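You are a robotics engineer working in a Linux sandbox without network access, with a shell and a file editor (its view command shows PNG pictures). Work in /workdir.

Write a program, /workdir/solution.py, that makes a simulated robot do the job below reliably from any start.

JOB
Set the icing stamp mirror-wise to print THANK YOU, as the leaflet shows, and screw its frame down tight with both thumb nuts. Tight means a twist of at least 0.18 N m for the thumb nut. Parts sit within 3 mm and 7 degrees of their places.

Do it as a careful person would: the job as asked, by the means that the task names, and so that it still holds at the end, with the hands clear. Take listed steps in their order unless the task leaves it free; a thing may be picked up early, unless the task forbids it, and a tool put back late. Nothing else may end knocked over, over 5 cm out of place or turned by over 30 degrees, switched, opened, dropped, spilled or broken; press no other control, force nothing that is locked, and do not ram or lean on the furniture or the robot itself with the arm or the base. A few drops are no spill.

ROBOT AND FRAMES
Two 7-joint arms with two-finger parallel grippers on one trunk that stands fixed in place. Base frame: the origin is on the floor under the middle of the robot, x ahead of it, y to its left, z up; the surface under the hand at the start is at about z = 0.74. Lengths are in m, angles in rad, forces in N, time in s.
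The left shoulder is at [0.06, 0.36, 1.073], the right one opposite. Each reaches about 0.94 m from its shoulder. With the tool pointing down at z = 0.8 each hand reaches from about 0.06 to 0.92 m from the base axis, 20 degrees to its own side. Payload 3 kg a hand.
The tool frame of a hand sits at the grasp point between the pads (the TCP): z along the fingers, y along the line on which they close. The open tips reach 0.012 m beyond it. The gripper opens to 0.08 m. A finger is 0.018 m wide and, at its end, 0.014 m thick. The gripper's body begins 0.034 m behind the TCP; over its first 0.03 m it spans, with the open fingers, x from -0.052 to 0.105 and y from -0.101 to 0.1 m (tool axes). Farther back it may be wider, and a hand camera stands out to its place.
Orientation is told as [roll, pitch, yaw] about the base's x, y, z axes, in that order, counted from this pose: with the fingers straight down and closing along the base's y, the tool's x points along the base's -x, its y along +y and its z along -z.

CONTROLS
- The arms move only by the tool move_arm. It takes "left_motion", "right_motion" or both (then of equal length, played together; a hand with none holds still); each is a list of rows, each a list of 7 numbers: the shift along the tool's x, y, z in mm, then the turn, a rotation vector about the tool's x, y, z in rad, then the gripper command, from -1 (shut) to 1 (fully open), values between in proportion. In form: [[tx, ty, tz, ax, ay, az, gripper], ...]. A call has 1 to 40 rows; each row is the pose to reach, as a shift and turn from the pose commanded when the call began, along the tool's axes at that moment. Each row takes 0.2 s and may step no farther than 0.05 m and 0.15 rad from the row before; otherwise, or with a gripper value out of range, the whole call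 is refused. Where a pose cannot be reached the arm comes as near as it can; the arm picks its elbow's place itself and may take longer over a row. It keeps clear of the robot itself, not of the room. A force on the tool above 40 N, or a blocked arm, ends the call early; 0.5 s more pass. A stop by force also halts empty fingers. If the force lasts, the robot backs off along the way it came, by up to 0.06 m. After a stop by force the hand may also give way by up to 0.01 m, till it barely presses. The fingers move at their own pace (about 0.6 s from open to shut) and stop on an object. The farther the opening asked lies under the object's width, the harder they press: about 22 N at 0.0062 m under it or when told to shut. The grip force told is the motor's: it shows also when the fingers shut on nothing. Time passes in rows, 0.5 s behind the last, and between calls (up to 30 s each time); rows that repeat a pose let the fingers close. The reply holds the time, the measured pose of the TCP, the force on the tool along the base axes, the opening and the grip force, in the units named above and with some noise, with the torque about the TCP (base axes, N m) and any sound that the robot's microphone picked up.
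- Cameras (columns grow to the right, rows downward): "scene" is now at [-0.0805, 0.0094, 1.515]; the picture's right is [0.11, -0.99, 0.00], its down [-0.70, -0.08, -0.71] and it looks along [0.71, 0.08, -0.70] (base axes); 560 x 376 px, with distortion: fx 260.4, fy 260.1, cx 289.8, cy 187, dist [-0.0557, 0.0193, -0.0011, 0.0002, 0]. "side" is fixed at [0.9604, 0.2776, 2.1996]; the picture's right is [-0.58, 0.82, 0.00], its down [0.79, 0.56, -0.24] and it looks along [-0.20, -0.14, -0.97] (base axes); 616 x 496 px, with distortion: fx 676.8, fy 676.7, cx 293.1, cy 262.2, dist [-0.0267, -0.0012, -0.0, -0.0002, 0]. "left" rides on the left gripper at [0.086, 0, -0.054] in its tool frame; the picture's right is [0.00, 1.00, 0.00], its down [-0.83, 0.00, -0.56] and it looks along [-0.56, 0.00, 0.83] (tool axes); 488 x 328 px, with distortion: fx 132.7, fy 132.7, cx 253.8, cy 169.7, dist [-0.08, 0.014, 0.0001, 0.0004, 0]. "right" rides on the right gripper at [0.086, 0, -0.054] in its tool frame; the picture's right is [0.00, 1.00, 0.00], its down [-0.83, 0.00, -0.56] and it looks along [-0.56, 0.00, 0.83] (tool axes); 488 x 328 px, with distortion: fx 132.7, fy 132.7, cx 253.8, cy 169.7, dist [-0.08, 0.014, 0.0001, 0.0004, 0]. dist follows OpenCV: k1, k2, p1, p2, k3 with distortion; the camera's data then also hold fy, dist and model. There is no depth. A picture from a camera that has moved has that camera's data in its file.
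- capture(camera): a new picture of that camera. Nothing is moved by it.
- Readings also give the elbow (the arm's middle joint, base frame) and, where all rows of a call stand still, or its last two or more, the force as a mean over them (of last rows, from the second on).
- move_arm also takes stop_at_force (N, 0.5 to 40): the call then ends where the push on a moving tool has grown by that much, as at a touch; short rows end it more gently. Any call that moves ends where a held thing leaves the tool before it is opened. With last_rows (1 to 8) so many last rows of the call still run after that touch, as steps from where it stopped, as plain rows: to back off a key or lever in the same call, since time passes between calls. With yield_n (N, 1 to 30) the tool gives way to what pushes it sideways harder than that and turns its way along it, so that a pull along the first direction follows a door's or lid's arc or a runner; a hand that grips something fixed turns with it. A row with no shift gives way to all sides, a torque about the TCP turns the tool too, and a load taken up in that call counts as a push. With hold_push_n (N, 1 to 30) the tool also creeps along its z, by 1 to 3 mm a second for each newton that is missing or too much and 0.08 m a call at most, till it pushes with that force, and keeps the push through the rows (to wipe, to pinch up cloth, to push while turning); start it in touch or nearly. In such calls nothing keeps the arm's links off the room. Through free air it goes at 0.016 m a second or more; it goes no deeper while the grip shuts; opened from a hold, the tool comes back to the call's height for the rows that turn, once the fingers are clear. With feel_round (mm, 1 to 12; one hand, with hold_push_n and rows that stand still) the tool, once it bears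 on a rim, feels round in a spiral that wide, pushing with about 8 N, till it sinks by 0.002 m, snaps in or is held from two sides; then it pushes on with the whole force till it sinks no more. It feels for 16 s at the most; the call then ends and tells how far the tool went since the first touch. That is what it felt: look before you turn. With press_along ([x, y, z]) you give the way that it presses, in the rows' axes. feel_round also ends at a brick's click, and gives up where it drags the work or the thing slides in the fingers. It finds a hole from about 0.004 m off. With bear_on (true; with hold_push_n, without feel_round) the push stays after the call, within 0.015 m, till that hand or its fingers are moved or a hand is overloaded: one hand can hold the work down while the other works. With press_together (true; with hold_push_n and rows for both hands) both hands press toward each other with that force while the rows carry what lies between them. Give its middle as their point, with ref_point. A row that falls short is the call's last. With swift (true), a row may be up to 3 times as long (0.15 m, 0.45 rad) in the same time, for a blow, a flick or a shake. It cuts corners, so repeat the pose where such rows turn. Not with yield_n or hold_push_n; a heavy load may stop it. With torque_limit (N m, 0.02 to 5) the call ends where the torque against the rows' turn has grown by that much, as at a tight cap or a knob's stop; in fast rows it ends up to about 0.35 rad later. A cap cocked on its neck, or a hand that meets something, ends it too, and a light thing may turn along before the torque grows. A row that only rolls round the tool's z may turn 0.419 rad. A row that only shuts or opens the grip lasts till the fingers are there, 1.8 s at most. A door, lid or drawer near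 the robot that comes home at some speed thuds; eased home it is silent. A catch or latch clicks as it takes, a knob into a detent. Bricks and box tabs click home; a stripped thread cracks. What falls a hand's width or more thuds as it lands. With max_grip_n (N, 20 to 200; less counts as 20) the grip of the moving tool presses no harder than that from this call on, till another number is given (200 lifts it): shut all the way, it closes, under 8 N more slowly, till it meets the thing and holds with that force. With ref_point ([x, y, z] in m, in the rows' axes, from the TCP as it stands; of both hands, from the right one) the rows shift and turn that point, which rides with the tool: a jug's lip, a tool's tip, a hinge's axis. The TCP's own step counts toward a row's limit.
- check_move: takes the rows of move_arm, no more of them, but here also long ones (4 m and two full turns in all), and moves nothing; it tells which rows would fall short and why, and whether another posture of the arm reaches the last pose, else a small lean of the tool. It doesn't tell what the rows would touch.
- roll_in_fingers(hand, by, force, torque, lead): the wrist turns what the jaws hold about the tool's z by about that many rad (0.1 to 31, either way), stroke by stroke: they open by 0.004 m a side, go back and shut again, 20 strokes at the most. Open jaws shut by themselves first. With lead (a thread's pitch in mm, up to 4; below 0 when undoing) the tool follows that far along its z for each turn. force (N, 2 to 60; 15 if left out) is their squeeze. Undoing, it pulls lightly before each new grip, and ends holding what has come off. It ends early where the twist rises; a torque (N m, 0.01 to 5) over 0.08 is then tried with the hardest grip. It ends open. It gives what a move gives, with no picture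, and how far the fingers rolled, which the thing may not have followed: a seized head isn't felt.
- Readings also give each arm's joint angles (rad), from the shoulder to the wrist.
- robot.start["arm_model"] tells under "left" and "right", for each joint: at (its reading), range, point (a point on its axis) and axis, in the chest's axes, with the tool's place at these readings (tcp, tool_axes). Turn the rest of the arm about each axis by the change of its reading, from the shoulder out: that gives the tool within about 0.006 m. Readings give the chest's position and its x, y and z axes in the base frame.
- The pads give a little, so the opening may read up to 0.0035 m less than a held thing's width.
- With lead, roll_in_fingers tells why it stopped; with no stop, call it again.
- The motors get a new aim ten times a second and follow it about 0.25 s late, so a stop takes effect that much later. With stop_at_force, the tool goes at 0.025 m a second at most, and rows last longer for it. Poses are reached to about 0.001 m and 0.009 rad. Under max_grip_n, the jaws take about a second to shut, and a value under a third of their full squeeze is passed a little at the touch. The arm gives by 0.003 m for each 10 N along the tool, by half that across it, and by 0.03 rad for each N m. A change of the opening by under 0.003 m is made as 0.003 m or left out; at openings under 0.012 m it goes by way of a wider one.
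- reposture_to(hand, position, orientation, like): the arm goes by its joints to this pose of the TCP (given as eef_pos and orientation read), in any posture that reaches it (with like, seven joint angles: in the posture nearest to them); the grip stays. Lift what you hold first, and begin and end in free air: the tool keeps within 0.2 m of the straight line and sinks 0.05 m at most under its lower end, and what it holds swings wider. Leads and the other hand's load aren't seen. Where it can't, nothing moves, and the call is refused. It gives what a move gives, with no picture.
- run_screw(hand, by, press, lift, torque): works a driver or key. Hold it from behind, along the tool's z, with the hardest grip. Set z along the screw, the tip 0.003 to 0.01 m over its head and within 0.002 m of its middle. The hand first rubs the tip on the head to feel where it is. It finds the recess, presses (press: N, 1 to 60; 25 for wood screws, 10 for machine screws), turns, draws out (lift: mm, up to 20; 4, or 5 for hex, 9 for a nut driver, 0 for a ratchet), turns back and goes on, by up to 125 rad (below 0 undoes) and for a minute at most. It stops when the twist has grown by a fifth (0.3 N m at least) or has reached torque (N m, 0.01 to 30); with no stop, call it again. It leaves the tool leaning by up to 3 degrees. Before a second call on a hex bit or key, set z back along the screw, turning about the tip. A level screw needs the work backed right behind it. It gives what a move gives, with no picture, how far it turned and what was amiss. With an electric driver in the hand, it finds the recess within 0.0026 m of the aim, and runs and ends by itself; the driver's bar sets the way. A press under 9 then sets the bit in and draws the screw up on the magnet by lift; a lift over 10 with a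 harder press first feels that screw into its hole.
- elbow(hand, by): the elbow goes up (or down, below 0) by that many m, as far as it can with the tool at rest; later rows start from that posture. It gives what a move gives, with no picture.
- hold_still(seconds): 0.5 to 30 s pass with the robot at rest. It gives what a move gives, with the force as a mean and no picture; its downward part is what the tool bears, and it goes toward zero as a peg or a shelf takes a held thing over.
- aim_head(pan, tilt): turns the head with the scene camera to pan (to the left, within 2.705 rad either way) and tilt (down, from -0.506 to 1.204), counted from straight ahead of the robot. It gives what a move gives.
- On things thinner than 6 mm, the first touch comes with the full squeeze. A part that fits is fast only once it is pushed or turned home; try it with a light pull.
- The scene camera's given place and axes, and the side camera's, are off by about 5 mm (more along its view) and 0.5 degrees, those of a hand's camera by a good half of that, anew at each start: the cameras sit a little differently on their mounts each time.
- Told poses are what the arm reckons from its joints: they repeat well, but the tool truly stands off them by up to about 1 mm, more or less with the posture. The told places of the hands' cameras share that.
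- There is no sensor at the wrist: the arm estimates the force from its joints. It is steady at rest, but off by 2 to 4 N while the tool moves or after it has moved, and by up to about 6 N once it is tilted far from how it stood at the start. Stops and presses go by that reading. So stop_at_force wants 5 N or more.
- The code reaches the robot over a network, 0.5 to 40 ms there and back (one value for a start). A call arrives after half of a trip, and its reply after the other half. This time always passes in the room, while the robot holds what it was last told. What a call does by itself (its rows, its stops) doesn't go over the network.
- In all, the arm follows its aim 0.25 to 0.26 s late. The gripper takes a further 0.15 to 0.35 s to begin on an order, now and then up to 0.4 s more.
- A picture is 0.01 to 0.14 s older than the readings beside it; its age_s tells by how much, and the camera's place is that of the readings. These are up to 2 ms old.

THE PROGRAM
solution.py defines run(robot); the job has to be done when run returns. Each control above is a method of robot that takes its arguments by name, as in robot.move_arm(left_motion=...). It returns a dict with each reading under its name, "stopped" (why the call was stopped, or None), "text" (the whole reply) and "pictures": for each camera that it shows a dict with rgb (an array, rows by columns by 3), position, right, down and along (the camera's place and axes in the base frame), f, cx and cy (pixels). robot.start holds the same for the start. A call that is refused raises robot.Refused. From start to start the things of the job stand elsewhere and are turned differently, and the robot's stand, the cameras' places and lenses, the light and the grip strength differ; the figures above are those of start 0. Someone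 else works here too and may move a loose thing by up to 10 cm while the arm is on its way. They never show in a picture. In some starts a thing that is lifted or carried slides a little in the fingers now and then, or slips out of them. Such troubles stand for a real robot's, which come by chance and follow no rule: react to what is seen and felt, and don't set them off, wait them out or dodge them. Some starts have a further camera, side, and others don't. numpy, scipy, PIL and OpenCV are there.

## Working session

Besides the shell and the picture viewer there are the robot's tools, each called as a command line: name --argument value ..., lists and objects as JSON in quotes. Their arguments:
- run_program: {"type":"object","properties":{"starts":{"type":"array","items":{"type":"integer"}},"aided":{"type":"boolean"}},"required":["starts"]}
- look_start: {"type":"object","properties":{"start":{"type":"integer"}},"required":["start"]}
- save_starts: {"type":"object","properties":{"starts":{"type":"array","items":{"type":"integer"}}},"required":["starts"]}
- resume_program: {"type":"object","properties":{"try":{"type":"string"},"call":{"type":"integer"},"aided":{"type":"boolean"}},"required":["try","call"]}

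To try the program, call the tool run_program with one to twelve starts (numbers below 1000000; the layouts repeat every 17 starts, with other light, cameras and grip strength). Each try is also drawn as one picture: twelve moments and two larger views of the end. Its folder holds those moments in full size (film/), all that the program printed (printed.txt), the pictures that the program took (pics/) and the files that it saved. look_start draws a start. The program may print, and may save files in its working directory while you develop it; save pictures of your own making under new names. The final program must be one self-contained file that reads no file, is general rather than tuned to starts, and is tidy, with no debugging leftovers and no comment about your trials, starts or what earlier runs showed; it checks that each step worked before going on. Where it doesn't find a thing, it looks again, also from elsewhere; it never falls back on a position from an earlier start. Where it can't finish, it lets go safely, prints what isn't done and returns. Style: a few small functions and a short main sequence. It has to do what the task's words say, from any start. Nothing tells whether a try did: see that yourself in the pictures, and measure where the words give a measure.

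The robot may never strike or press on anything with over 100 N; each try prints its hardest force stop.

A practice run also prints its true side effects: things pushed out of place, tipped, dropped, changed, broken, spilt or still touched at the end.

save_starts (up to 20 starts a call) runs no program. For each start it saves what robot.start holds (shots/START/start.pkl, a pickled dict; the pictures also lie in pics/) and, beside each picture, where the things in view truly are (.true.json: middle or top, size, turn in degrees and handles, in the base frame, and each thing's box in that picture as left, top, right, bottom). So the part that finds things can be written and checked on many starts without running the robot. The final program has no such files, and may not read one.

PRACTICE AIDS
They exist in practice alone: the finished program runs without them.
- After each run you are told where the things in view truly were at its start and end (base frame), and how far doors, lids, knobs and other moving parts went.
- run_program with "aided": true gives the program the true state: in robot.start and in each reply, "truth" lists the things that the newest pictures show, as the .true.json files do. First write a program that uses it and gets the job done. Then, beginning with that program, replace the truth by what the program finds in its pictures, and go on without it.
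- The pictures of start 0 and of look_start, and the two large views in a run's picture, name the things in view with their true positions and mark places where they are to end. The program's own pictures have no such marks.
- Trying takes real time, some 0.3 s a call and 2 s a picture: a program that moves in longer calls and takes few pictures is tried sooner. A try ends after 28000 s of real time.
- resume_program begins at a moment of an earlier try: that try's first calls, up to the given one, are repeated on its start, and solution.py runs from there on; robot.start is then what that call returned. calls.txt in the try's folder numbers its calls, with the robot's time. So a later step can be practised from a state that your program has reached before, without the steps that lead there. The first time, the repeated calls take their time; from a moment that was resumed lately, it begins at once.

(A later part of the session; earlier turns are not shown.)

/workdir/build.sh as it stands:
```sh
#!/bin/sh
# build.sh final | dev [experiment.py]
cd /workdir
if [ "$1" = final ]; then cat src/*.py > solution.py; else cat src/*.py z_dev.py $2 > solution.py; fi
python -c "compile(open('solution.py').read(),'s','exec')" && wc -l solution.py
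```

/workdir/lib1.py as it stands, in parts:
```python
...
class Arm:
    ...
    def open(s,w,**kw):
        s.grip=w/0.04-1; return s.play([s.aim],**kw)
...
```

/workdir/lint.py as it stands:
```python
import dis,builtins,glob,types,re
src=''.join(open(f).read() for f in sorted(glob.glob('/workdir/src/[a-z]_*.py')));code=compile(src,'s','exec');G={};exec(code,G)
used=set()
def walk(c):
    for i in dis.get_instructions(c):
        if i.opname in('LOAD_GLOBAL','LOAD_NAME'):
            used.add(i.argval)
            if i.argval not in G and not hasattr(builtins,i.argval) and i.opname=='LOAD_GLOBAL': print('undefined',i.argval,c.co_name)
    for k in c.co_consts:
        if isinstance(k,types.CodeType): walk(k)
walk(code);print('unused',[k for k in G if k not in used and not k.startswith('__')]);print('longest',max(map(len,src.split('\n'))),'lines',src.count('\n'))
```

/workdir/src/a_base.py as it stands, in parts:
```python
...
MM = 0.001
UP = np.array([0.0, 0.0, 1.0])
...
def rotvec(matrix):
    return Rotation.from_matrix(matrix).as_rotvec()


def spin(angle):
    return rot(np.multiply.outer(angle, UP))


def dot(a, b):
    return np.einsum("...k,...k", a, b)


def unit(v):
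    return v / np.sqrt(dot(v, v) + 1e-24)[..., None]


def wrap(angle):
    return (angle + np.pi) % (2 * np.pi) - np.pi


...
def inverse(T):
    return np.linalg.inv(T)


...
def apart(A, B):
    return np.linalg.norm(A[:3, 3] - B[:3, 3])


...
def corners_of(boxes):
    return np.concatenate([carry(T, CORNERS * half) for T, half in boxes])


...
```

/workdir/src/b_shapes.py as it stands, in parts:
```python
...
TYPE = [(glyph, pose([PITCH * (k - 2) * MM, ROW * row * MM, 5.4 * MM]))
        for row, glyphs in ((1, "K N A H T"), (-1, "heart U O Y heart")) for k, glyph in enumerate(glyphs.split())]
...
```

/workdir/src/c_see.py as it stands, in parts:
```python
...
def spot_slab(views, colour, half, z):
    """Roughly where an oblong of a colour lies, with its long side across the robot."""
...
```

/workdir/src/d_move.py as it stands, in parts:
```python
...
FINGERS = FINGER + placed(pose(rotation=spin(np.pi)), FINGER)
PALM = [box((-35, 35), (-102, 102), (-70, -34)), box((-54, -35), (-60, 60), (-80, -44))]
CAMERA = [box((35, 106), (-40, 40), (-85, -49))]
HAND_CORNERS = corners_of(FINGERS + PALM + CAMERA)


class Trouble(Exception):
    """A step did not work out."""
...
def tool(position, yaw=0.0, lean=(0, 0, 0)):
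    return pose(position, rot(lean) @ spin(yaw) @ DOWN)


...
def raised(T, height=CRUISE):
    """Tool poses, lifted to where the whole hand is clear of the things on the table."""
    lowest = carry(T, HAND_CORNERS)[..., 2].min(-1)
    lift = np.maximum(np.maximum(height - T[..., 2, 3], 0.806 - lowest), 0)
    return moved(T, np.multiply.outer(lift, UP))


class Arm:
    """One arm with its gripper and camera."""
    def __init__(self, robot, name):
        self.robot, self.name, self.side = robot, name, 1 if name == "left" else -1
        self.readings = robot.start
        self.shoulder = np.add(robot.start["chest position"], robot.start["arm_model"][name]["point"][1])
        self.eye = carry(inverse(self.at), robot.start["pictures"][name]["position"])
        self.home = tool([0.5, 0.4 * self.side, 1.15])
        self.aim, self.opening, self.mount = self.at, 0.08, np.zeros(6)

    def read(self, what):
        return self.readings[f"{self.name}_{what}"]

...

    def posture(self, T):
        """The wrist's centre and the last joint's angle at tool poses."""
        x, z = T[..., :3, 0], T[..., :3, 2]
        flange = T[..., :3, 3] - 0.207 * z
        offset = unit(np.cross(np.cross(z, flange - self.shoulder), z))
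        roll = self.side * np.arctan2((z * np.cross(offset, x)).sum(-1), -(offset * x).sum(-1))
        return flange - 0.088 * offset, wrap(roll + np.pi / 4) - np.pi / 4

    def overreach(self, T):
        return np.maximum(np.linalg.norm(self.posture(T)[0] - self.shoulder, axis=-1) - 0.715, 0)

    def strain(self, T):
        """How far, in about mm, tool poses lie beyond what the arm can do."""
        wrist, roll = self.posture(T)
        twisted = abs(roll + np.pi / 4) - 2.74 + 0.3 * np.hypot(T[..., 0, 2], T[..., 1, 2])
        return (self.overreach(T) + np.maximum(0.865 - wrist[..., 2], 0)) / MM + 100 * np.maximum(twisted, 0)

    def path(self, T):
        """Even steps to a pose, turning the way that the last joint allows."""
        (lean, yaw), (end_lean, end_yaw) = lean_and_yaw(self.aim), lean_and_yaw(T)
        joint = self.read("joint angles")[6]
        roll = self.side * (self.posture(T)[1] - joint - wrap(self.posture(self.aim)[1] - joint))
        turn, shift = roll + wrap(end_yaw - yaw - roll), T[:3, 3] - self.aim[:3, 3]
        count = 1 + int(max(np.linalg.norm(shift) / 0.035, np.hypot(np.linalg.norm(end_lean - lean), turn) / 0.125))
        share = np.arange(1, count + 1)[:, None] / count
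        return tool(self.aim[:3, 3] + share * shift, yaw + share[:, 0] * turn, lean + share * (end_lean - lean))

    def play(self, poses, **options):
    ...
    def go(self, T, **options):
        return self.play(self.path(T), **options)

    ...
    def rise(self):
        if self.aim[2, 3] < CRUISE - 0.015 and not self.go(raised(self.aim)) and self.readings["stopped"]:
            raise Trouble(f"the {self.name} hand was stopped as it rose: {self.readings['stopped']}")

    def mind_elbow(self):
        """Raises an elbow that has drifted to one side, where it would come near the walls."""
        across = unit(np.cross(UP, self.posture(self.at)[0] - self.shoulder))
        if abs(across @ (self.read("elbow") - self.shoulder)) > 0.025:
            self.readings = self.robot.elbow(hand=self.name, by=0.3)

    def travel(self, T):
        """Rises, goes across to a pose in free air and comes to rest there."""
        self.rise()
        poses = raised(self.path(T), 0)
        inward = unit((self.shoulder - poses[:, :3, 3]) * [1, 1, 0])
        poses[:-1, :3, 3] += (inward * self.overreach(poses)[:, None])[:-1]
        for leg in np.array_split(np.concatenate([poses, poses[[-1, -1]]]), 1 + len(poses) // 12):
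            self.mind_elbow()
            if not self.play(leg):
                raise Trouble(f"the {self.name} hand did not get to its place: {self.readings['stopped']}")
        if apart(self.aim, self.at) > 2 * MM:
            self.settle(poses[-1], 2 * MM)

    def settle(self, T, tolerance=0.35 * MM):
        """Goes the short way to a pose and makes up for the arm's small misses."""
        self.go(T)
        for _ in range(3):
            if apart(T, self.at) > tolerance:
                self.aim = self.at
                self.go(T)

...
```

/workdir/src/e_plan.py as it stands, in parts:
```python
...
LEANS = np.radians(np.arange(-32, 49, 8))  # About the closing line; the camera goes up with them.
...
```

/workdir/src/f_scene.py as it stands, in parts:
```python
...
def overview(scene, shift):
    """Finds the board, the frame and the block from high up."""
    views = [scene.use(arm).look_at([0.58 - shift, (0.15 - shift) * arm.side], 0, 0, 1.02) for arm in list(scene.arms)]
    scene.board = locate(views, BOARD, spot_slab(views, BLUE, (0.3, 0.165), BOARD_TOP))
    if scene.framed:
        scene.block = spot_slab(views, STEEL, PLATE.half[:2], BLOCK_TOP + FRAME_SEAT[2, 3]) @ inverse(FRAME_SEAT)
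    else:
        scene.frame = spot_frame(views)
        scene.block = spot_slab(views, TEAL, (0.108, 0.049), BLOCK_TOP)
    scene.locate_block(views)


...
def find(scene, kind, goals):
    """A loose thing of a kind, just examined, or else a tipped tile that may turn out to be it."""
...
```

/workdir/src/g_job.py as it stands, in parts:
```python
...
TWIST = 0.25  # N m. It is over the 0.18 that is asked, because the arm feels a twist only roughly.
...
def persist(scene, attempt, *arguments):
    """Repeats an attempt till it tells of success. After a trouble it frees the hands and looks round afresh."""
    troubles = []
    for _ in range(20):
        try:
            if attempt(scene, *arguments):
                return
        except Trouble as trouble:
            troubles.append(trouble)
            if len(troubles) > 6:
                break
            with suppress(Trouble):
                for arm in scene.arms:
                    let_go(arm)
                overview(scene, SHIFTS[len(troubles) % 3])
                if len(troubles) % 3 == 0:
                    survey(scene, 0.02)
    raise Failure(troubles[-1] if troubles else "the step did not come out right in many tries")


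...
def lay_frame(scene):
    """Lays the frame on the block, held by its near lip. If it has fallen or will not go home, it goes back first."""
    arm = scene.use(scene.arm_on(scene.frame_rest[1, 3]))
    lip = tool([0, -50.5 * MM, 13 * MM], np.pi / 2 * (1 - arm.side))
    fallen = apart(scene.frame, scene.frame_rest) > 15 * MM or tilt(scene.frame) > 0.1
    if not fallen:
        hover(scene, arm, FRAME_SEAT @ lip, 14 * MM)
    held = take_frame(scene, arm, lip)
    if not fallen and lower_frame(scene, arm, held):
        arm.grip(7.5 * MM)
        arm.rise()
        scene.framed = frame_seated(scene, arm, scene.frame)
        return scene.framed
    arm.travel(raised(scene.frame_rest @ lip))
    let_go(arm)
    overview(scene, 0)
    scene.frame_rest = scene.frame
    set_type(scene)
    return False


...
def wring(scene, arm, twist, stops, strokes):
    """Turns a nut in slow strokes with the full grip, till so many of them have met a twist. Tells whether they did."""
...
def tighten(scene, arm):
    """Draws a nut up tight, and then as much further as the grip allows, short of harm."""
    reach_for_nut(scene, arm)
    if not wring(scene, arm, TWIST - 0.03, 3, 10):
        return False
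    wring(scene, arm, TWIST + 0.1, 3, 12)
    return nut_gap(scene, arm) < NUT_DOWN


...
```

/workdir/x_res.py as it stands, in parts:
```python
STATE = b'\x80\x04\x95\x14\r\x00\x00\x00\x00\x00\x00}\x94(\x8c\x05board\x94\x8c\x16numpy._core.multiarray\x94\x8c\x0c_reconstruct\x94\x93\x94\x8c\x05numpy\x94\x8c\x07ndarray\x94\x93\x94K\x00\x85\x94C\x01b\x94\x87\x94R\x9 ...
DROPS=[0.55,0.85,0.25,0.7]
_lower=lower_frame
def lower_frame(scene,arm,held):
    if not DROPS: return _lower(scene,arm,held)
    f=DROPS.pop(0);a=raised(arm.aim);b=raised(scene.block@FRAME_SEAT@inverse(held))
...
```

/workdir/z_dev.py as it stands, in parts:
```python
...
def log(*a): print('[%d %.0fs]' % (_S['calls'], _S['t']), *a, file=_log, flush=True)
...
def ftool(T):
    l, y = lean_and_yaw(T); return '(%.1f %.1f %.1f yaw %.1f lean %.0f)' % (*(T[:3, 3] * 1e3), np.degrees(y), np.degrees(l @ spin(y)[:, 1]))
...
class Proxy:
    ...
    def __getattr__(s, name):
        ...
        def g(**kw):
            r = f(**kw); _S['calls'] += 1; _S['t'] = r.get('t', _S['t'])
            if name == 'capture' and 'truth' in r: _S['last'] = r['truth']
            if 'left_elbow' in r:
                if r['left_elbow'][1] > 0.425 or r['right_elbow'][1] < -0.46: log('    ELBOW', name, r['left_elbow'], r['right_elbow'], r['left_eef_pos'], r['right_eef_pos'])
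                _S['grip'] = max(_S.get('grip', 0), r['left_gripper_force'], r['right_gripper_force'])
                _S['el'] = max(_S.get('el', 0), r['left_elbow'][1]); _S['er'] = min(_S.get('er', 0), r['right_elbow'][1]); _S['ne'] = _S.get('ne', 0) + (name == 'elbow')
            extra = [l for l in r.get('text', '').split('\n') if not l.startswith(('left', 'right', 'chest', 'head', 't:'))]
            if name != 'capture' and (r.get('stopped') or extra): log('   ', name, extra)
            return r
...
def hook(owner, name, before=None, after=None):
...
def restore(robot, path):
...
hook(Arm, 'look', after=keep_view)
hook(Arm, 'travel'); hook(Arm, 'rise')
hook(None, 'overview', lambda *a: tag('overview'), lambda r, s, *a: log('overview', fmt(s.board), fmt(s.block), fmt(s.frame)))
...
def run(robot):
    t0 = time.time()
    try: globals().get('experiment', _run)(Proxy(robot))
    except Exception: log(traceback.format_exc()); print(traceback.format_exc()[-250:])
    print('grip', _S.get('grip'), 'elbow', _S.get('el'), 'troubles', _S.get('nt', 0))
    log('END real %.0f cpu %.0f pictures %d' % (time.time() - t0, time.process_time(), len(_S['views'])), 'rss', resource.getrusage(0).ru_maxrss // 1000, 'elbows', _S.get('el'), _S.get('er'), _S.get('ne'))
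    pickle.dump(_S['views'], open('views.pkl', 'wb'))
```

View /workdir/runs/029_start0/film.png

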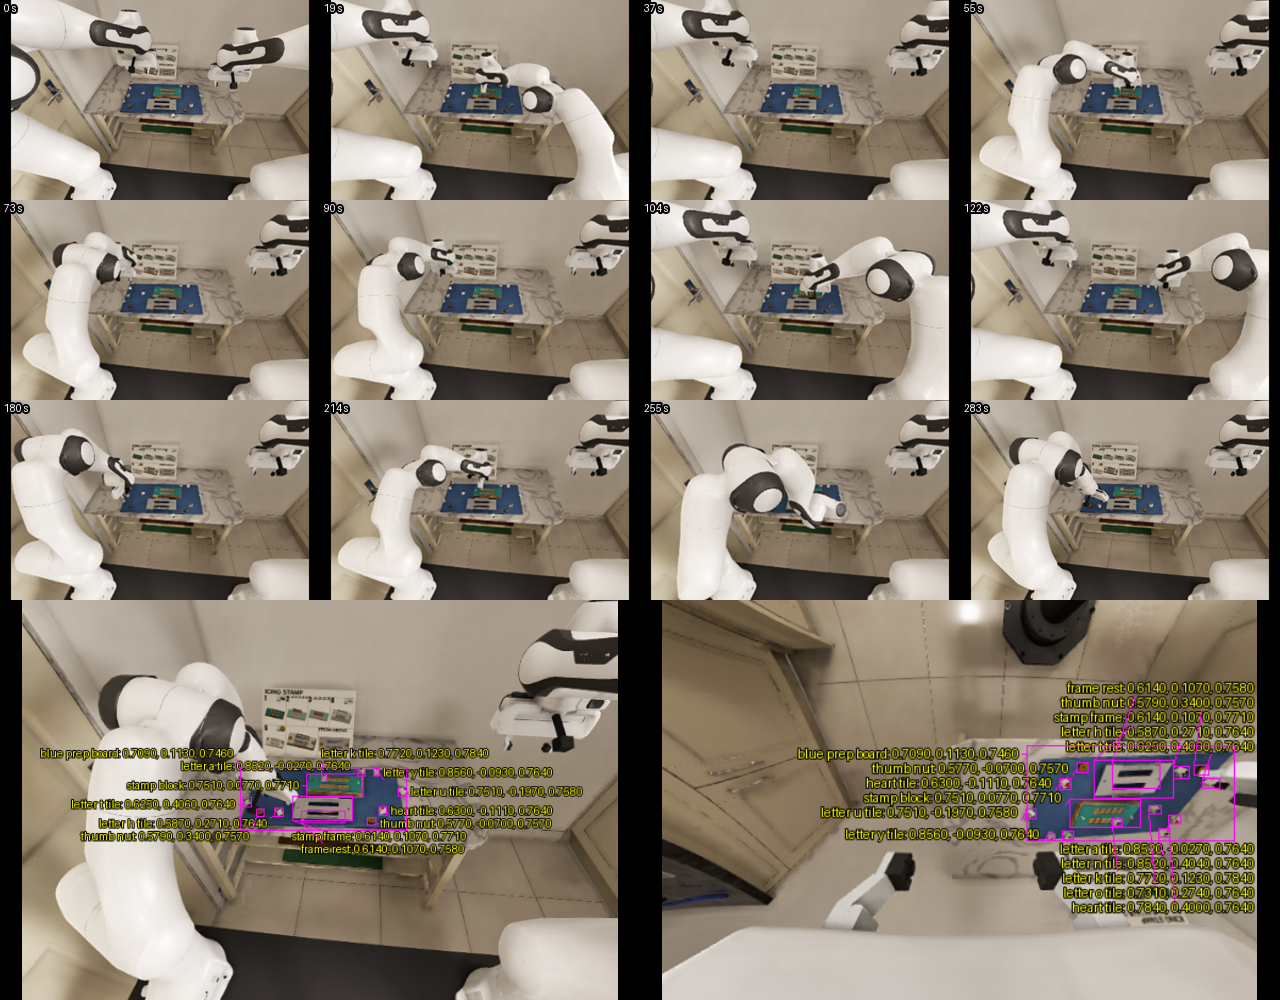

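```bash
cd /workdir; cat mkres.py; cat > x8.py <<'E'
def experiment(robot):
    s = restore(robot, STATE)
    arm = s.arms[0]
    def say(n):
        print(n, arm.read('joint angles'), ftool(arm.at), ftool(arm.aim), arm.read('elbow'), arm.posture(arm.at))
    say('start')
    play = Arm.play
    def loud(self, poses, **o):
        steps = inverse(self.aim) @ poses[:22]
        rows = np.c_[steps[:, :3, 3] / MM, rotvec(steps[:, :3, :3]), np.full(len(steps), self.opening / 0.04 - 1)]
        print([l for l in robot.check_move(left_motion=rows.tolist())['text'].split('\n') if not l.startswith(('right', 'chest', 'head', 't:'))])
        r = play(self, poses, **o)
        print(len(poses), ftool(poses[0]), ftool(poses[-1]), r, [l for l in self.readings['text'].split('\n') if not l.startswith(('left', 'right', 'chest', 'head', 't:'))]); say('after')
        return r
    Arm.play = loud
    for k in range(2):
        try: find(s, 'N', [s.block @ TYPE[1][1]]); break
        except Trouble as e: print(e)
E
python mkres.py runs/029_start0/state_168.pkl x8.py && ./build.sh dev x_res.py
```

```text
# usage: mkres.py state.pkl body.py -> x_res.py (STATE bytes + body)
import sys,pickle
open('x_res.py','w').write('STATE = %r\n'%open(sys.argv[1],'rb').read()+open(sys.argv[2]).read())
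1569 solution.py
```

resume_program --try "029_start0" --call 168 --aided true

```text
start 0: the program ran to its end; ended at 273 s after 5 calls; force stops 0; side effects: none; picture: runs/030_start0/film.png
truly, at the start (base frame, m): stamp block middle [0.751, 0.077, 0.771], turned 90.0 degrees; letter t tile middle [0.625, 0.406, 0.764], turned 47.0 degrees; letter h tile middle [0.524, 0.017, 0.75], turned 38.0 degrees; letter a tile middle [0.852, -0.027, 0.764], turned 162.0 degrees; letter n tile middle [0.852, 0.404, 0.764], turned -169.0 degrees; letter k tile middle [0.69, 0.387, 0.764], turned 93.0 degrees; heart tile middle [0.63, -0.111, 0.764], turned 24.0 degrees; letter y tile middle [0.856, -0.093, 0.764], turned -84.0 degrees; letter o tile middle [0.731, 0.274, 0.764], turned 31.0 degrees; letter u tile middle [0.751, -0.197, 0.758], turned -32.0 degrees; heart tile middle [0.784, 0.4, 0.764], turned -60.0 degrees; stamp frame middle [0.614, 0.107, 0.771], turned -87.0 degrees; thumb nut middle [0.579, 0.34, 0.757], turned 149.0 degrees; thumb nut middle [0.577, -0.07, 0.757], turned -97.0 degrees; frame rest middle [0.614, 0.107, 0.758], turned -87.0 degrees; blue prep board middle [0.709, 0.113, 0.746], turned -87.0 degrees
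truly, at the end (base frame, m): stamp block middle [0.751, 0.077, 0.771], turned 90.0 degrees; letter t tile middle [0.625, 0.406, 0.764], turned 47.0 degrees; letter h tile middle [0.587, 0.271, 0.764], turned -46.0 degrees; letter a tile middle [0.852, -0.027, 0.764], turned 162.0 degrees; letter n tile middle [0.852, 0.404, 0.764], turned -169.0 degrees; letter k tile middle [0.772, 0.123, 0.784], turned -90.0 degrees; heart tile middle [0.63, -0.111, 0.764], turned 24.0 degrees; letter y tile middle [0.856, -0.093, 0.764], turned -84.0 degrees; letter o tile middle [0.731, 0.274, 0.764], turned 31.0 degrees; letter u tile middle [0.751, -0.197, 0.758], turned -32.0 degrees; heart tile middle [0.784, 0.4, 0.764], turned -60.0 degrees; stamp frame middle [0.614, 0.107, 0.771], turned -87.0 degrees; thumb nut middle [0.579, 0.34, 0.757], turned 149.0 degrees; thumb nut middle [0.577, -0.07, 0.757], turned -97.0 degrees; frame rest middle [0.614, 0.107, 0.758], turned -87.0 degrees; blue prep board middle [0.709, 0.113, 0.746], turned -87.0 degrees
truly, parts that move: door lever turns from 0 (shut) to 40 (open) degrees: -0 at the start, -0 to -0 on the way, -0 at the end
start [-0.55, 0.628, 0.456, 2.056, -2.32, -0.284, 1.375] (582.6 277.0 834.2 yaw -44.8 lean -32) (582.0 276.0 835.0 yaw -45.0 lean -32) [0.2879, 0.4582, 1.2849] (array([0.42, 0.34, 0.98]), np.float64(-0.9215683769264693))
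['left hand would fall short: row 4, 5, 6, 7, 8, 9 (row 4: joint 6, 7 at its end (1 is at the shoulder); short by 0.004 m and 0.087 rad; another posture of the arm reaches the last pose)']
9 (585.2 274.7 833.6 yaw -40.0 lean -27) (604.5 266.9 825.0 yaw -9.7 lean 0) False []
after [0.199, 0.658, -0.248, 1.815, -2.423, -0.576, 2.068] (592.2 272.1 828.2 yaw -28.8 lean -17) (592.2 272.1 828.2 yaw -28.8 lean -17) [0.316, 0.329, 1.2741] (array([0.46, 0.32, 1.01]), np.float64(-0.4593385959919889))
the left hand did not get to its place: None
['left hand would fall short: row 1, 2, 3, 4, 5, 6 (row 1: joint 6, 7 at its end (1 is at the shoulder); short by 0.004 m and 0.105 rad; another posture of the arm reaches the last pose)']
6 (595.3 270.8 827.4 yaw -24.0 lean -12) (604.5 266.9 825.0 yaw -9.7 lean 0) False []
after [0.215, 0.656, -0.26, 1.82, -2.428, -0.571, 2.086] (591.1 272.1 828.0 yaw -28.2 lean -17) (591.1 272.1 828.0 yaw -28.2 lean -17) [0.315, 0.3261, 1.2752] (array([0.46, 0.32, 1.01]), np.float64(-0.4421918956467987))
the left hand did not get to its place: None
grip 0.2 elbow 0.4449 troubles 2
```

```bash
cd /workdir; grep -v ELBOW runs/029_start4/log.txt | grep -B14 -A12 "TROUBLE" | cut -c1-190; echo ======; grep -v ELBOW runs/029_start5/log.txt | grep -B12 -A10 "TROUBLE" | cut -c1-190; echo =====;  grep -v ELBOW runs/029_start7/log.txt | sed -n '/STATE screw_onleft/,/STATE screw_onright/p' | grep -v "locate STAMP" | cut -c1-190
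```

```text
[260 425s]   in hand letter a tile [-0.2   0.08 10.1 ] yaw -89.0 tilt 0 w 0.0191
[260 425s]   locate BLOCK 1 0.75 moved [ 0.54 -0.34  0.  ] 0.14
[261 427s]   go True (766.4 -3.0 800.1 yaw -89.3 lean 0) err [-0.79  0.47 -0.  ] F [1.7, -1.1, -0.9]
[266 431s]   go True (766.4 -3.0 791.6 yaw -89.3 lean 0) err [0.31 0.27 2.8 ] F [-0.1, 1.6, 4.6]
[267 431s]   go True (766.4 -1.7 800.1 yaw -89.3 lean 0) err [ 0.32  0.27 -1.  ] F [1.3, -1.2, 1.4]
[272 436s]     move_arm ["stopped in row 1 (left hand): the force on the tool changed by as much as was asked; the commanded pose now lies on the row's line, as far along as the tool got"]
[272 436s]   go False (766.4 -1.7 791.6 yaw -89.3 lean 0) err [-0.18  0.17  2.8 ] F [-0.5, -2.6, 1.9]
[273 436s]   go True (766.4 -4.3 800.1 yaw -89.3 lean 0) err [ 0.29  0.37 -0.6 ] F [1.1, -2.8, -0.2]
[278 440s]     move_arm ["stopped in row 1 (left hand): the force on the tool changed by as much as was asked; the commanded pose now lies on the row's line, as far along as the tool got"]
[278 440s]   go False (766.4 -4.3 791.6 yaw -89.3 lean 0) err [ 0.49 -1.33  7.  ] F [0.1, -2.4, 1.3]
[279 441s]   go True (767.7 -3.0 800.1 yaw -89.3 lean 0) err [-0.59  1.05 -0.6 ] F [0.5, -3.2, 0.4]
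[284 445s]   go True (767.7 -3.0 791.6 yaw -89.3 lean 0) err [0.61 0.05 2.6 ] F [-0.9, -2.7, 4.3]
[285 446s]   go True (765.1 -3.0 800.1 yaw -89.3 lean 0) err [ 0.21  0.28 -0.2 ] F [0.5, -3.1, -1.2]
[287 447s]   go True (765.1 -3.0 791.6 yaw -89.3 lean 0) err [0.81 0.28 2.8 ] F [-0.5, -0.5, 4.3]
[287 447s] TROUBLE in fit the A did not go into its place
[287 447s]  regrasp cost 14.7 left (587.9 234.1 772.1 yaw -22.5 lean 0)
[290 454s]     move_arm ["stopped in row 2 (left hand): the force on the tool changed by as much as was asked; the commanded pose now lies on the row's line, as far along as the tool got"]
[290 454s]   go False (587.9 234.1 772.6 yaw -22.5 lean 0) err [ 0.34 -0.26  2.  ] F [0.5, -0.8, 0.0]
[292 456s] let_go left False
[292 456s] let_go right False
[297 464s]   locate BOARD 2 0.86 moved [ 3.38 -4.72  0.  ] 1.24
[297 464s]  spot_frame (607.9 -4.8 767.0 yaw -89.1 tilt 0.0) 0.94 stamp frame [0.608, -0.005, 0.771] yaw -89.0 tilt 0;
[297 464s]   locate BLOCK 2 0.63 moved [-0.8  -1.29  0.  ] -1.37
[297 464s] overview (703.4 -4.7 752.0 yaw -88.8 tilt 0.0) (743.2 -1.3 776.6 yaw -88.9 tilt 0.0) (607.9 -4.8 767.0 yaw -89.1 tilt 0.0)
[297 464s] STATE bring A
[307 480s] examine left A -> A 1.26 (588.5 233.3 762.0 yaw -22.9 tilt 0.0) TRUE letter a tile d=[0.5 0.7 2. ] yaw -23.0 tilt 0
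[307 480s]  take left (588.5 233.3 772.0 yaw -22.9 lean 0) open 39 cost 2.7
--
[663 1003s]  held [ 0.73  0.   10.1 ] width 0.0191 42.0
[668 1011s]   in hand heart tile [ 0.67  0.52 10.3 ] yaw -89.0 tilt 0 w 0.0191
[668 1011s]   locate BLOCK 1 0.60 moved [ 0.84 -0.11  0.  ] -0.82
[669 1013s]   go True (722.7 -49.4 800.1 yaw -89.4 lean 0) err [-0.42 -0.52 -0.3 ] F [-1.2, -2.0, -0.1]
[674 1016s]   go True (722.7 -49.4 791.6 yaw -89.4 lean 0) err [ 0.78 -0.22  2.6 ] F [-2.6, -1.1, 2.8]
[675 1017s]   go True (722.7 -48.1 800.1 yaw -89.4 lean 0) err [0.59 0.68 0.1 ] F [-1.0, -1.7, -1.4]
[679 1020s]   go True (722.7 -48.1 791.6 yaw -89.4 lean 0) err [ 0.39 -0.12  2.7 ] F [0.8, -2.2, 6.2]
[680 1021s]   go True (722.7 -50.7 800.1 yaw -89.4 lean 0) err [ 0.37 -0.12  0.  ] F [0.2, -0.6, 1.8]
[685 1025s]   go True (722.7 -50.7 791.6 yaw -89.4 lean 0) err [0.77 0.28 2.8 ] F [0.1, -0.1, 5.0]
[686 1026s]   go True (724.0 -49.4 800.1 yaw -89.4 lean 0) err [-0.12  0.67 -0.5 ] F [0.8, -1.4, 0.9]
[691 1029s]   go True (724.0 -49.4 791.6 yaw -89.4 lean 0) err [ 0.18 -0.53  2.7 ] F [-0.1, -0.6, 3.6]
[692 1030s]   go True (721.4 -49.4 800.1 yaw -89.4 lean 0) err [ 0.18  0.39 -0.5 ] F [-0.3, 0.4, -0.1]
[697 1034s]     move_arm ["stopped in row 1 (left hand): the force on the tool changed by as much as was asked; the commanded pose now lies on the row's line, as far along as the tool got"]
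[697 1034s]   go False (721.4 -49.4 791.6 yaw -89.4 lean 0) err [-0.02  0.19  2.9 ] F [-0.2, -2.6, 1.5]
[697 1034s] TROUBLE in fit the heart did not go into its place
[697 1034s]  regrasp cost 14.7 left (587.3 234.3 772.1 yaw 157.5 lean 0)
[704 1045s]     move_arm ["stopped in row 2 (left hand): the force on the tool changed by as much as was asked; the commanded pose now lies on the row's line, as far along as the tool got"]
[704 1045s]   go False (587.3 234.3 772.6 yaw 157.5 lean 0) err [ 0.28 -0.28  1.8 ] F [-0.1, -1.6, 1.8]
[706 1047s] let_go left False
[706 1047s] let_go right False
[715 1063s]   locate BOARD 2 0.88 moved [ 3.16 -4.64  0.  ] 1.17
[715 1063s]  spot_frame (607.8 -4.6 767.0 yaw -89.0 tilt 0.0) 0.95 stamp frame [0.608, -0.005, 0.771] yaw -89.0 tilt 0;
[715 1063s]   locate BLOCK 2 0.50 moved [ 3.17 -1.19  0.  ] 0.02
[715 1063s] overview (703.2 -4.6 752.0 yaw -88.8 tilt 0.0) (743.2 -1.2 776.6 yaw -90.0 tilt 0.0) (607.8 -4.6 767.0 yaw -89.0 tilt 0.0)
[715 1063s] STATE bring heart
[725 1079s] examine left heart -> heart 1.22 (588.0 233.6 762.0 yaw 157.0 tilt 0.0) TRUE heart tile d=[-0.   0.4  2. ] yaw 157.0 tilt 0
[725 1079s]  take left (588.0 233.6 772.0 yaw 157.0 lean 0) open 39 cost 2.7
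======
[386 606s]  fitting cost 82.5
[386 606s]  regrasp cost 15.2 left (658.7 258.5 771.9 yaw -22.5 lean -8)
[386 606s]  take left (841.2 171.0 771.9 yaw -25.2 lean -8) open 39 cost 3.0
[394 622s]  held [-0.09  0.   10.52] width 0.0194 22.3
[399 629s] STATE bring heart
[408 640s] examine left heart -> heart 1.27 (660.2 258.2 762.0 yaw -23.3 tilt 0.0) TRUE heart tile d=[-0.2  0.8  2. ] yaw -23.0 tilt 0
[408 640s]  take left (660.2 258.2 772.0 yaw -23.3 lean 0) open 39 cost 2.7
[415 654s]  held [ 0.3  0.  10.5] width 0.0194 21.8
[419 659s]   in hand heart tile [ 0.39  0.16 10.2 ] yaw -88.0 tilt 0 w 0.0194
[419 659s]   locate BLOCK 1 0.58 moved [0.31 0.25 0.  ] 0.11
[420 661s]     move_arm ['stopped in row 1 (left hand): the held thing left the tool; the commanded pose is now the measured one']
[420 661s]   go False (724.0 58.8 800.5 yaw -88.1 lean 0) err [ 0.18 -0.04  7.3 ] F [2.0, 1.4, -0.4]
[420 661s] TROUBLE in fit the heart did not go into its place
[420 661s] let_go left False
[421 662s] let_go right False
[428 673s]   locate BOARD 2 0.91 moved [ 3.74 -0.25  0.  ] -0.63
[428 673s]  spot_frame (607.7 9.5 767.0 yaw -88.0 tilt 0.0) 0.95 stamp frame [0.608, 0.01, 0.771] yaw -88.0 tilt 0;
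[428 673s]   locate BLOCK 2 0.56 moved [ 3.68 -3.22  0.  ] -0.91
[428 673s] overview (703.7 11.7 752.0 yaw -88.1 tilt 0.0) (747.7 12.8 776.6 yaw -88.4 tilt 0.0) (607.7 9.5 767.0 yaw -88.0 tilt 0.0)
[428 673s] STATE bring heart
[440 692s] examine left heart -> heart 1.11 (723.6 58.7 781.6 yaw -88.2 tilt 0.0) TRUE heart tile d=[0.4 0.3 2.4] yaw -88.0 tilt 0
[440 692s] STATE bring U
[454 715s] examine right U -> U 1.14 (765.0 -223.6 762.0 yaw 18.5 tilt 0.0) TRUE letter u tile d=[-1.   0.6  2. ] yaw 19.0 tilt 0
=====
[698 1080s] STATE screw_onleft
[702 1085s]    true (757.9 101.4 776.6 yaw -90.1 tilt 0.0) [(-90.0, [0.758, 0.102, 0.771]), (8.0, [0.554, 0.295, 0.757]), (-87.0, [0.715, -0.049, 0.757])]
[702 1085s]  gap left inf thumb nut [0.554, 0.295, 0.757] yaw 8.0 tilt 0; thumb nut [0.715, -0.049, 0.757] yaw -87.0 tilt 0;
[702 1085s] STATE bring nut
[710 1096s] examine left nut -> nut 0.92 (554.0 294.3 757.5 yaw 0.8 tilt 0.0) TRUE thumb nut d=[ 0.   0.7 -0.5] yaw 8.0 tilt 0
[710 1096s]  take left (554.0 294.3 766.5 yaw 0.8 lean 0) open 46 cost 3.5
[717 1111s]  held [-0.58  0.    9.6 ] width 0.0259 28.1
[720 1114s]   in hand thumb nut [-0.55 -0.32  9.5 ] yaw 7.0 tilt 0 w 0.0259
[720 1114s]    true (758.1 101.7 776.6 yaw -90.1 tilt 0.0) [(-90.0, [0.758, 0.102, 0.771]), (7.0, [0.758, 0.195, 0.825]), (-87.0, [0.715, -0.049, 0.757])]
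[721 1116s]   go True (757.7 195.7 809.0 yaw -0.1 lean 0) err [-0.25 -0.27 -1.1 ] F [-0.5, -1.5, 0.3]
[726 1120s]   go True (757.7 195.7 800.5 yaw -0.1 lean 0) err [-0.45  0.03  0.4 ] F [0.8, -1.1, -2.4]
[729 1122s]    true (757.8 101.0 776.6 yaw -89.9 tilt 0.0) [(-90.0, [0.758, 0.102, 0.771]), (7.0, [0.758, 0.196, 0.791]), (-87.0, [0.715, -0.049, 0.757])]
[729 1122s]    looks nut 1.00
[729 1122s]  check True (-95.2 -0.5 14.8 yaw 91.4 tilt 0.0) TRUE thumb nut d=[ 0.9 -0.2 -0.4] yaw 7.0 tilt 0
[737 1134s]    true (758.5 102.7 776.6 yaw -89.9 tilt 0.0) [(-90.0, [0.758, 0.102, 0.771]), (7.0, [0.758, 0.196, 0.791]), (-87.0, [0.715, -0.049, 0.757])]
[742 1142s]    true (757.8 101.0 776.6 yaw -89.9 tilt 0.0) [(-90.0, [0.758, 0.102, 0.771]), (8.0, [0.758, 0.196, 0.791]), (-87.0, [0.715, -0.049, 0.757])]
[745 1145s]    true (758.2 101.1 776.6 yaw -89.9 tilt 0.0) [(-90.0, [0.758, 0.102, 0.771]), (8.0, [0.758, 0.196, 0.791]), (-87.0, [0.715, -0.049, 0.757])]
[750 1209s]     roll_in_fingers ['fingers rolled: 16.581', 'strokes: 6']
[750 1209s]  roll False (755.9 196.8 795.9 yaw 129.9 lean 1) 0.0408 [0.06, 0.17, -0.1] [[0.7258, 0.009, 0.7923], [-0.7, 2.0, 12.6], [-0.009, -0.004, 1.573]]
[753 1216s]    true (758.0 101.0 776.6 yaw -89.5 tilt 0.0) [(-89.0, [0.758, 0.103, 0.771]), (143.0, [0.757, 0.197, 0.788]), (-87.0, [0.715, -0.049, 0.757])]
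[758 1284s]     roll_in_fingers ['fingers rolled: 19.722', 'strokes: 7']
[758 1284s]  roll False (754.7 197.4 797.0 yaw 129.1 lean 0) 0.0406 [0.18, 0.24, -0.02] [[0.7258, 0.0091, 0.7923], [-0.5, 1.7, 12.3], [-0.009, -0.004, 1.573]]
[761 1292s]    true (757.4 101.5 776.6 yaw -89.3 tilt 0.0) [(-89.0, [0.757, 0.103, 0.771]), (87.0, [0.756, 0.197, 0.785]), (-87.0, [0.715, -0.049, 0.757])]
[764 1361s]     roll_in_fingers ['fingers rolled: 16.581', 'strokes: 6']
[764 1361s]  roll False (755.9 197.5 800.3 yaw 129.5 lean -0) 0.041 [0.15, 0.11, -0.01] [[0.7258, 0.0092, 0.7923], [-0.8, 1.8, 12.3], [-0.009, -0.004, 1.573]]
[767 1369s]    true (758.2 100.7 776.6 yaw -89.5 tilt 0.0) [(-89.0, [0.758, 0.103, 0.771]), (-22.0, [0.757, 0.197, 0.785]), (-87.0, [0.715, -0.049, 0.757])]
[770 1442s]     roll_in_fingers ['fingers rolled: 13.509', 'strokes: 7', 'stopped: the twist at the wrist rose to the torque asked for']
[770 1442s]  roll True (756.0 196.0 800.2 yaw -75.5 lean -0) 0.0403 [0.03, -0.03, -0.06] [[0.7258, 0.0085, 0.7923], [-1.2, 1.2, 12.4], [-0.009, -0.004, 1.573]]
[777 1454s]    true (757.2 100.4 776.6 yaw -89.5 tilt 0.0) [(-89.0, [0.757, 0.102, 0.771]), (-31.0, [0.756, 0.196, 0.785]), (-87.0, [0.715, -0.049, 0.757])]
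[777 1454s]  gap left -1.743202171820224 thumb nut [0.756, 0.196, 0.785] yaw -31.0 tilt 0; thumb nut [0.715, -0.049, 0.757] yaw -87.0 tilt 0;
[777 1454s] screw_on left True thumb nut [0.756, 0.196, 0.785] yaw -31.0 tilt 0; thumb nut [0.715, -0.049, 0.757] yaw -87.0 tilt 0; stamp block [0.757, 0.102, 0.771] yaw -89.0 tilt 0; stamp 
[777 1454s] STATE screw_onright
```

```bash
cd /workdir; grep -h -i -E "sound|crack|thud|click" runs/029_*/log.txt | cut -c1-150 | sort | uniq -c | sort -rn | head -5; cp -r src src_bak3; python - <<'E'
p='src/d_move.py'; s=open(p).read()
old=s[s.index("    def posture(self, T):"):s.index("    def path(self, T):")]
new='''    def posture(self, T):
        """The wrist's centre, the last joint's angle and the wrist's bend at tool poses, with the elbow up."""
        x, z = T[..., :3, 0], T[..., :3, 2]
        flange = T[..., :3, 3] - 0.207 * z
        forearm = flange - self.shoulder
        for _ in range(3):
            offset = unit(forearm - z * dot(forearm, z)[..., None])
            line = flange - 0.088 * offset - self.shoulder
            length = np.linalg.norm(line, axis=-1, keepdims=True)
            along, under = line / length, unit(line * line[..., 2:] / length ** 2 - UP)
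            dip = 0.21 + np.arccos(np.minimum((length ** 2 + 0.0476) / (0.786 * length), 1))
            forearm = along * np.cos(dip) + under * np.sin(dip)
        roll = self.side * np.arctan2(dot(z, np.cross(offset, x)), -dot(offset, x))
        bend = dot(z, under * np.cos(dip) - along * np.sin(dip))
        return Posture(self.shoulder + line, wrap(roll + np.pi / 4) - np.pi / 4, bend)

    def overreach(self, wrist):
        return np.maximum(np.linalg.norm(wrist - self.shoulder, axis=-1) - 0.715, 0)

    def strain(self, T):
        """How far, in about mm, tool poses lie beyond what the arm can do, or near the wall or a flip of the wrist."""
        wrist, roll, bend = self.posture(T)
        excesses = [self.overreach(wrist) / MM, (0.865 - wrist[..., 2]) / MM, 30 * (self.side * wrist[..., 1] - self.bound),
                    100 * (abs(roll + np.pi / 4) - 2.74 + 0.3 * np.hypot(T[..., 0, 2], T[..., 1, 2])), 20 * (0.15 - bend)]
        return np.maximum(excesses, 0).sum(0)

'''
s=s.replace(old,new)
s=s.replace('''HAND_CORNERS = corners_of(FINGERS + PALM + CAMERA)
''','''HAND_CORNERS = corners_of(FINGERS + PALM + CAMERA)

Posture = namedtuple("Posture", "wrist roll bend")
''')
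s=s.replace("self.posture(T)[1] - joint - wrap(self.posture(self.aim)[1] - joint)","self.posture(T).roll - joint - wrap(self.posture(self.aim).roll - joint)")
s=s.replace("self.posture(self.at)[0] - self.shoulder","self.posture(self.at).wrist - self.shoulder")
s=s.replace('''        self.aim, self.opening, self.mount = self.at, 0.08, np.zeros(6)
''','''        self.bound = 0.4  # How far to its own side the wrist should go.
        self.aim, self.opening, self.mount = self.at, 0.08, np.zeros(6)
''')
old=s[s.index("    def travel(self, T):"):s.index("    def settle(self")]
new='''    def untangle(self):
        """Goes up and then, by the joints, back to the posture that the arm had at first."""
        self.go(raised(self.aim, 0.95))
        position, orientation, like = (self.robot.start[f"{self.name}_{what}"] for what in ("eef_pos", "orientation", "joint angles"))
        with suppress(self.robot.Refused):
            self.readings = self.robot.reposture_to(hand=self.name, position=position, orientation=orientation, like=like)
        self.aim = self.at

    def travel(self, T):
        """Rises, goes across to a pose in free air and comes to rest there."""
        self.rise()
        if abs(self.read("joint angles")[4]) > 2:
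            self.untangle()
        poses = raised(self.path(T), 0)
        wrists = self.posture(poses).wrist
        poses[:-1, :3, 3] += (unit((self.shoulder - poses[:, :3, 3]) * [1, 1, 0]) * self.overreach(wrists)[:, None])[:-1]
        rows = 6 if self.side * wrists[-1, 1] > self.bound - 0.08 else 12
        for leg in np.array_split(np.concatenate([poses, poses[[-1, -1]]]), 1 + len(poses) // rows):
            self.mind_elbow()
            if not self.play(leg):
                reason = self.readings["stopped"]
                if not reason:
                    self.untangle()
                raise Trouble(f"the {self.name} hand did not get to its place: {reason or 'a joint was at its end'}")
        if apart(self.aim, self.at) > 2 * MM:
            self.settle(poses[-1], 2 * MM)

'''
s=s.replace(old,new)
open(p,'w').write(s)
p='src/f_scene.py'; s=open(p).read()
old='''    if scene.framed:
        scene.block = spot_slab('''
new='''    for arm in scene.arms:
        arm.bound = arm.side * scene.board[1, 3] + 0.38
    if scene.framed:
        scene.block = spot_slab('''
assert old in s
s=s.replace(old,new)
open(p,'w').write(s)
p='src/g_job.py'; s=open(p).read()
s=s.replace("wring(scene, arm, TWIST + 0.1, 3, 12)","wring(scene, arm, TWIST + 0.1, 3, 8)")
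open(p,'w').write(s)
p='z_dev.py'; s=open(p).read()
s=s.replace("if r['left_elbow'][1] > 0.425 or r['right_elbow'][1] < -0.46: log(","if r['left_elbow'][1] > 0.425 and 'left' in str(kw) or r['right_elbow'][1] < -0.46 and 'right' in str(kw): log(")
s=s.replace("hook(Arm, 'travel'); hook(Arm, 'rise')","""def joints(r, arm, *a, **k):
    j = arm.read('joint angles'); P = arm.posture(arm.at); _S['j6'] = min(_S.get('j6', 9), j[5]); _S['j5'] = max(_S.get('j5', 0), abs(j[4]))
    if abs(j[4]) > 1.3 or j[5] < 0.15 or abs(j[6] - P.roll) > 0.35 or _S.get('loud'): log('  JOINTS', arm.name, np.array(j), 'model roll %.2f bend %.2f' % P[1:], ftool(arm.at))
hook(Arm, 'travel', after=joints); hook(Arm, 'rise'); hook(Arm, 'untangle', lambda arm: log('UNTANGLE', arm.name, arm.read('joint angles')), lambda r, arm: log(' untangled', arm.read('joint angles'), ftool(arm.at)))""")
s=s.replace("_S.get('el'), _S.get('er'), _S.get('ne'))","_S.get('el'), _S.get('er'), _S.get('ne'), 'j5', _S.get('j5'), 'j6', _S.get('j6'))")
s=s.replace("    return scene\n","    for a in scene.arms: a.bound = a.side * scene.board[1, 3] + 0.38\n    return scene\n")
open(p,'w').write(s)
E
grep -n "posture\|overreach" src/*.py; python lint.py
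cat > x8.py <<'E'
def experiment(robot):
    s = restore(robot, STATE)
    robot.start.update({'left_eef_pos': [0.5302, 0.2137, 1.1026], 'left_orientation': [0.0, -0.002, 0.0], 'left_joint angles': [0.194, -0.19, 0.101, 2.201, 0.021, 1.129, 0.284]}) if 0 else None
    arm = s.arms[0]; arm.readings = dict(arm.readings)
    robot.start.update({'left_eef_pos': [0.5302, 0.2137, 1.1026], 'left_orientation': [0.0, -0.002, 0.0], 'left_joint angles': [0.194, -0.19, 0.101, 2.201, 0.021, 1.129, 0.284]})
    _S['loud'] = 1
    arm.travel(tool([0.6, 0.25, 0.9]))
    rng = np.random.default_rng(0); n = 0
    while n < 60:
        yaw = rng.uniform(-np.pi, np.pi)
        T = tool([rng.uniform(0.5, 0.88), rng.uniform(-0.15, 0.42), 0.77], yaw, rng.choice(LEANS) * spin(yaw)[:, 1])
        if arm.strain(T) < 0.3 and raised(T)[0, 3] < 0.84:
            n += 1
            try: arm.travel(raised(T, 0.85))
            except Trouble: pass
E
python mkres.py runs/029_start0/state_168.pkl x8.py && ./build.sh dev x_res.py
```

```text
src/d_move.py:66:    def posture(self, T):
src/d_move.py:82:    def overreach(self, wrist):
src/d_move.py:87:        wrist, roll, bend = self.posture(T)
src/d_move.py:88:        excesses = [self.overreach(wrist) / MM, (0.865 - wrist[..., 2]) / MM, 30 * (self.side * wrist[..., 1] - self.bound),
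src/d_move.py:96:        roll = self.side * (self.posture(T).roll - joint - wrap(self.posture(self.aim).roll - joint))
src/d_move.py:133:        across = unit(np.cross(UP, self.posture(self.at).wrist - self.shoulder))
src/d_move.py:138:        """Goes up and then, by the joints, back to the posture that the arm had at first."""
src/d_move.py:142:            self.readings = self.robot.reposture_to(hand=self.name, position=position, orientation=orientation, like=like)
src/d_move.py:151:        wrists = self.posture(poses).wrist
src/d_move.py:152:        poses[:-1, :3, 3] += (unit((self.shoulder - poses[:, :3, 3]) * [1, 1, 0]) * self.overreach(wrists)[:, None])[:-1]
unused ['run']
longest 138 lines 1466
1598 solution.py
```

resume_program --try "029_start0" --call 168 --aided true

```text
start 0: the program ran to its end; ended at 680 s after 201 calls; force stops 0; side effects: none; picture: runs/031_start0/film.png
truly, at the start (base frame, m): stamp block middle [0.751, 0.077, 0.771], turned 90.0 degrees; letter t tile middle [0.625, 0.406, 0.764], turned 47.0 degrees; letter h tile middle [0.524, 0.017, 0.75], turned 38.0 degrees; letter a tile middle [0.852, -0.027, 0.764], turned 162.0 degrees; letter n tile middle [0.852, 0.404, 0.764], turned -169.0 degrees; letter k tile middle [0.69, 0.387, 0.764], turned 93.0 degrees; heart tile middle [0.63, -0.111, 0.764], turned 24.0 degrees; letter y tile middle [0.856, -0.093, 0.764], turned -84.0 degrees; letter o tile middle [0.731, 0.274, 0.764], turned 31.0 degrees; letter u tile middle [0.751, -0.197, 0.758], turned -32.0 degrees; heart tile middle [0.784, 0.4, 0.764], turned -60.0 degrees; stamp frame middle [0.614, 0.107, 0.771], turned -87.0 degrees; thumb nut middle [0.579, 0.34, 0.757], turned 149.0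 degrees; thumb nut middle [0.577, -0.07, 0.757], turned -97.0 degrees; frame rest middle [0.614, 0.107, 0.758], turned -87.0 degrees; blue prep board middle [0.709, 0.113, 0.746], turned -87.0 degrees
truly, at the end (base frame, m): stamp block middle [0.751, 0.077, 0.771], turned 90.0 degrees; letter t tile middle [0.625, 0.406, 0.764], turned 47.0 degrees; letter h tile middle [0.587, 0.271, 0.764], turned -46.0 degrees; letter a tile middle [0.852, -0.027, 0.764], turned 162.0 degrees; letter n tile middle [0.852, 0.404, 0.764], turned -169.0 degrees; letter k tile middle [0.772, 0.123, 0.784], turned -90.0 degrees; heart tile middle [0.63, -0.111, 0.764], turned 24.0 degrees; letter y tile middle [0.856, -0.093, 0.764], turned -84.0 degrees; letter o tile middle [0.731, 0.274, 0.764], turned 31.0 degrees; letter u tile middle [0.751, -0.197, 0.758], turned -32.0 degrees; heart tile middle [0.784, 0.4, 0.764], turned -60.0 degrees; stamp frame middle [0.614, 0.107, 0.771], turned -87.0 degrees; thumb nut middle [0.579, 0.34, 0.757], turned 149.0 degrees; thumb nut middle [0.577, -0.07, 0.757], turned -97.0 degrees; frame rest middle [0.614, 0.107, 0.758], turned -87.0 degrees; blue prep board middle [0.709, 0.113, 0.746], turned -87.0 degrees
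grip 0.3 elbow 0.4401 troubles 0
```

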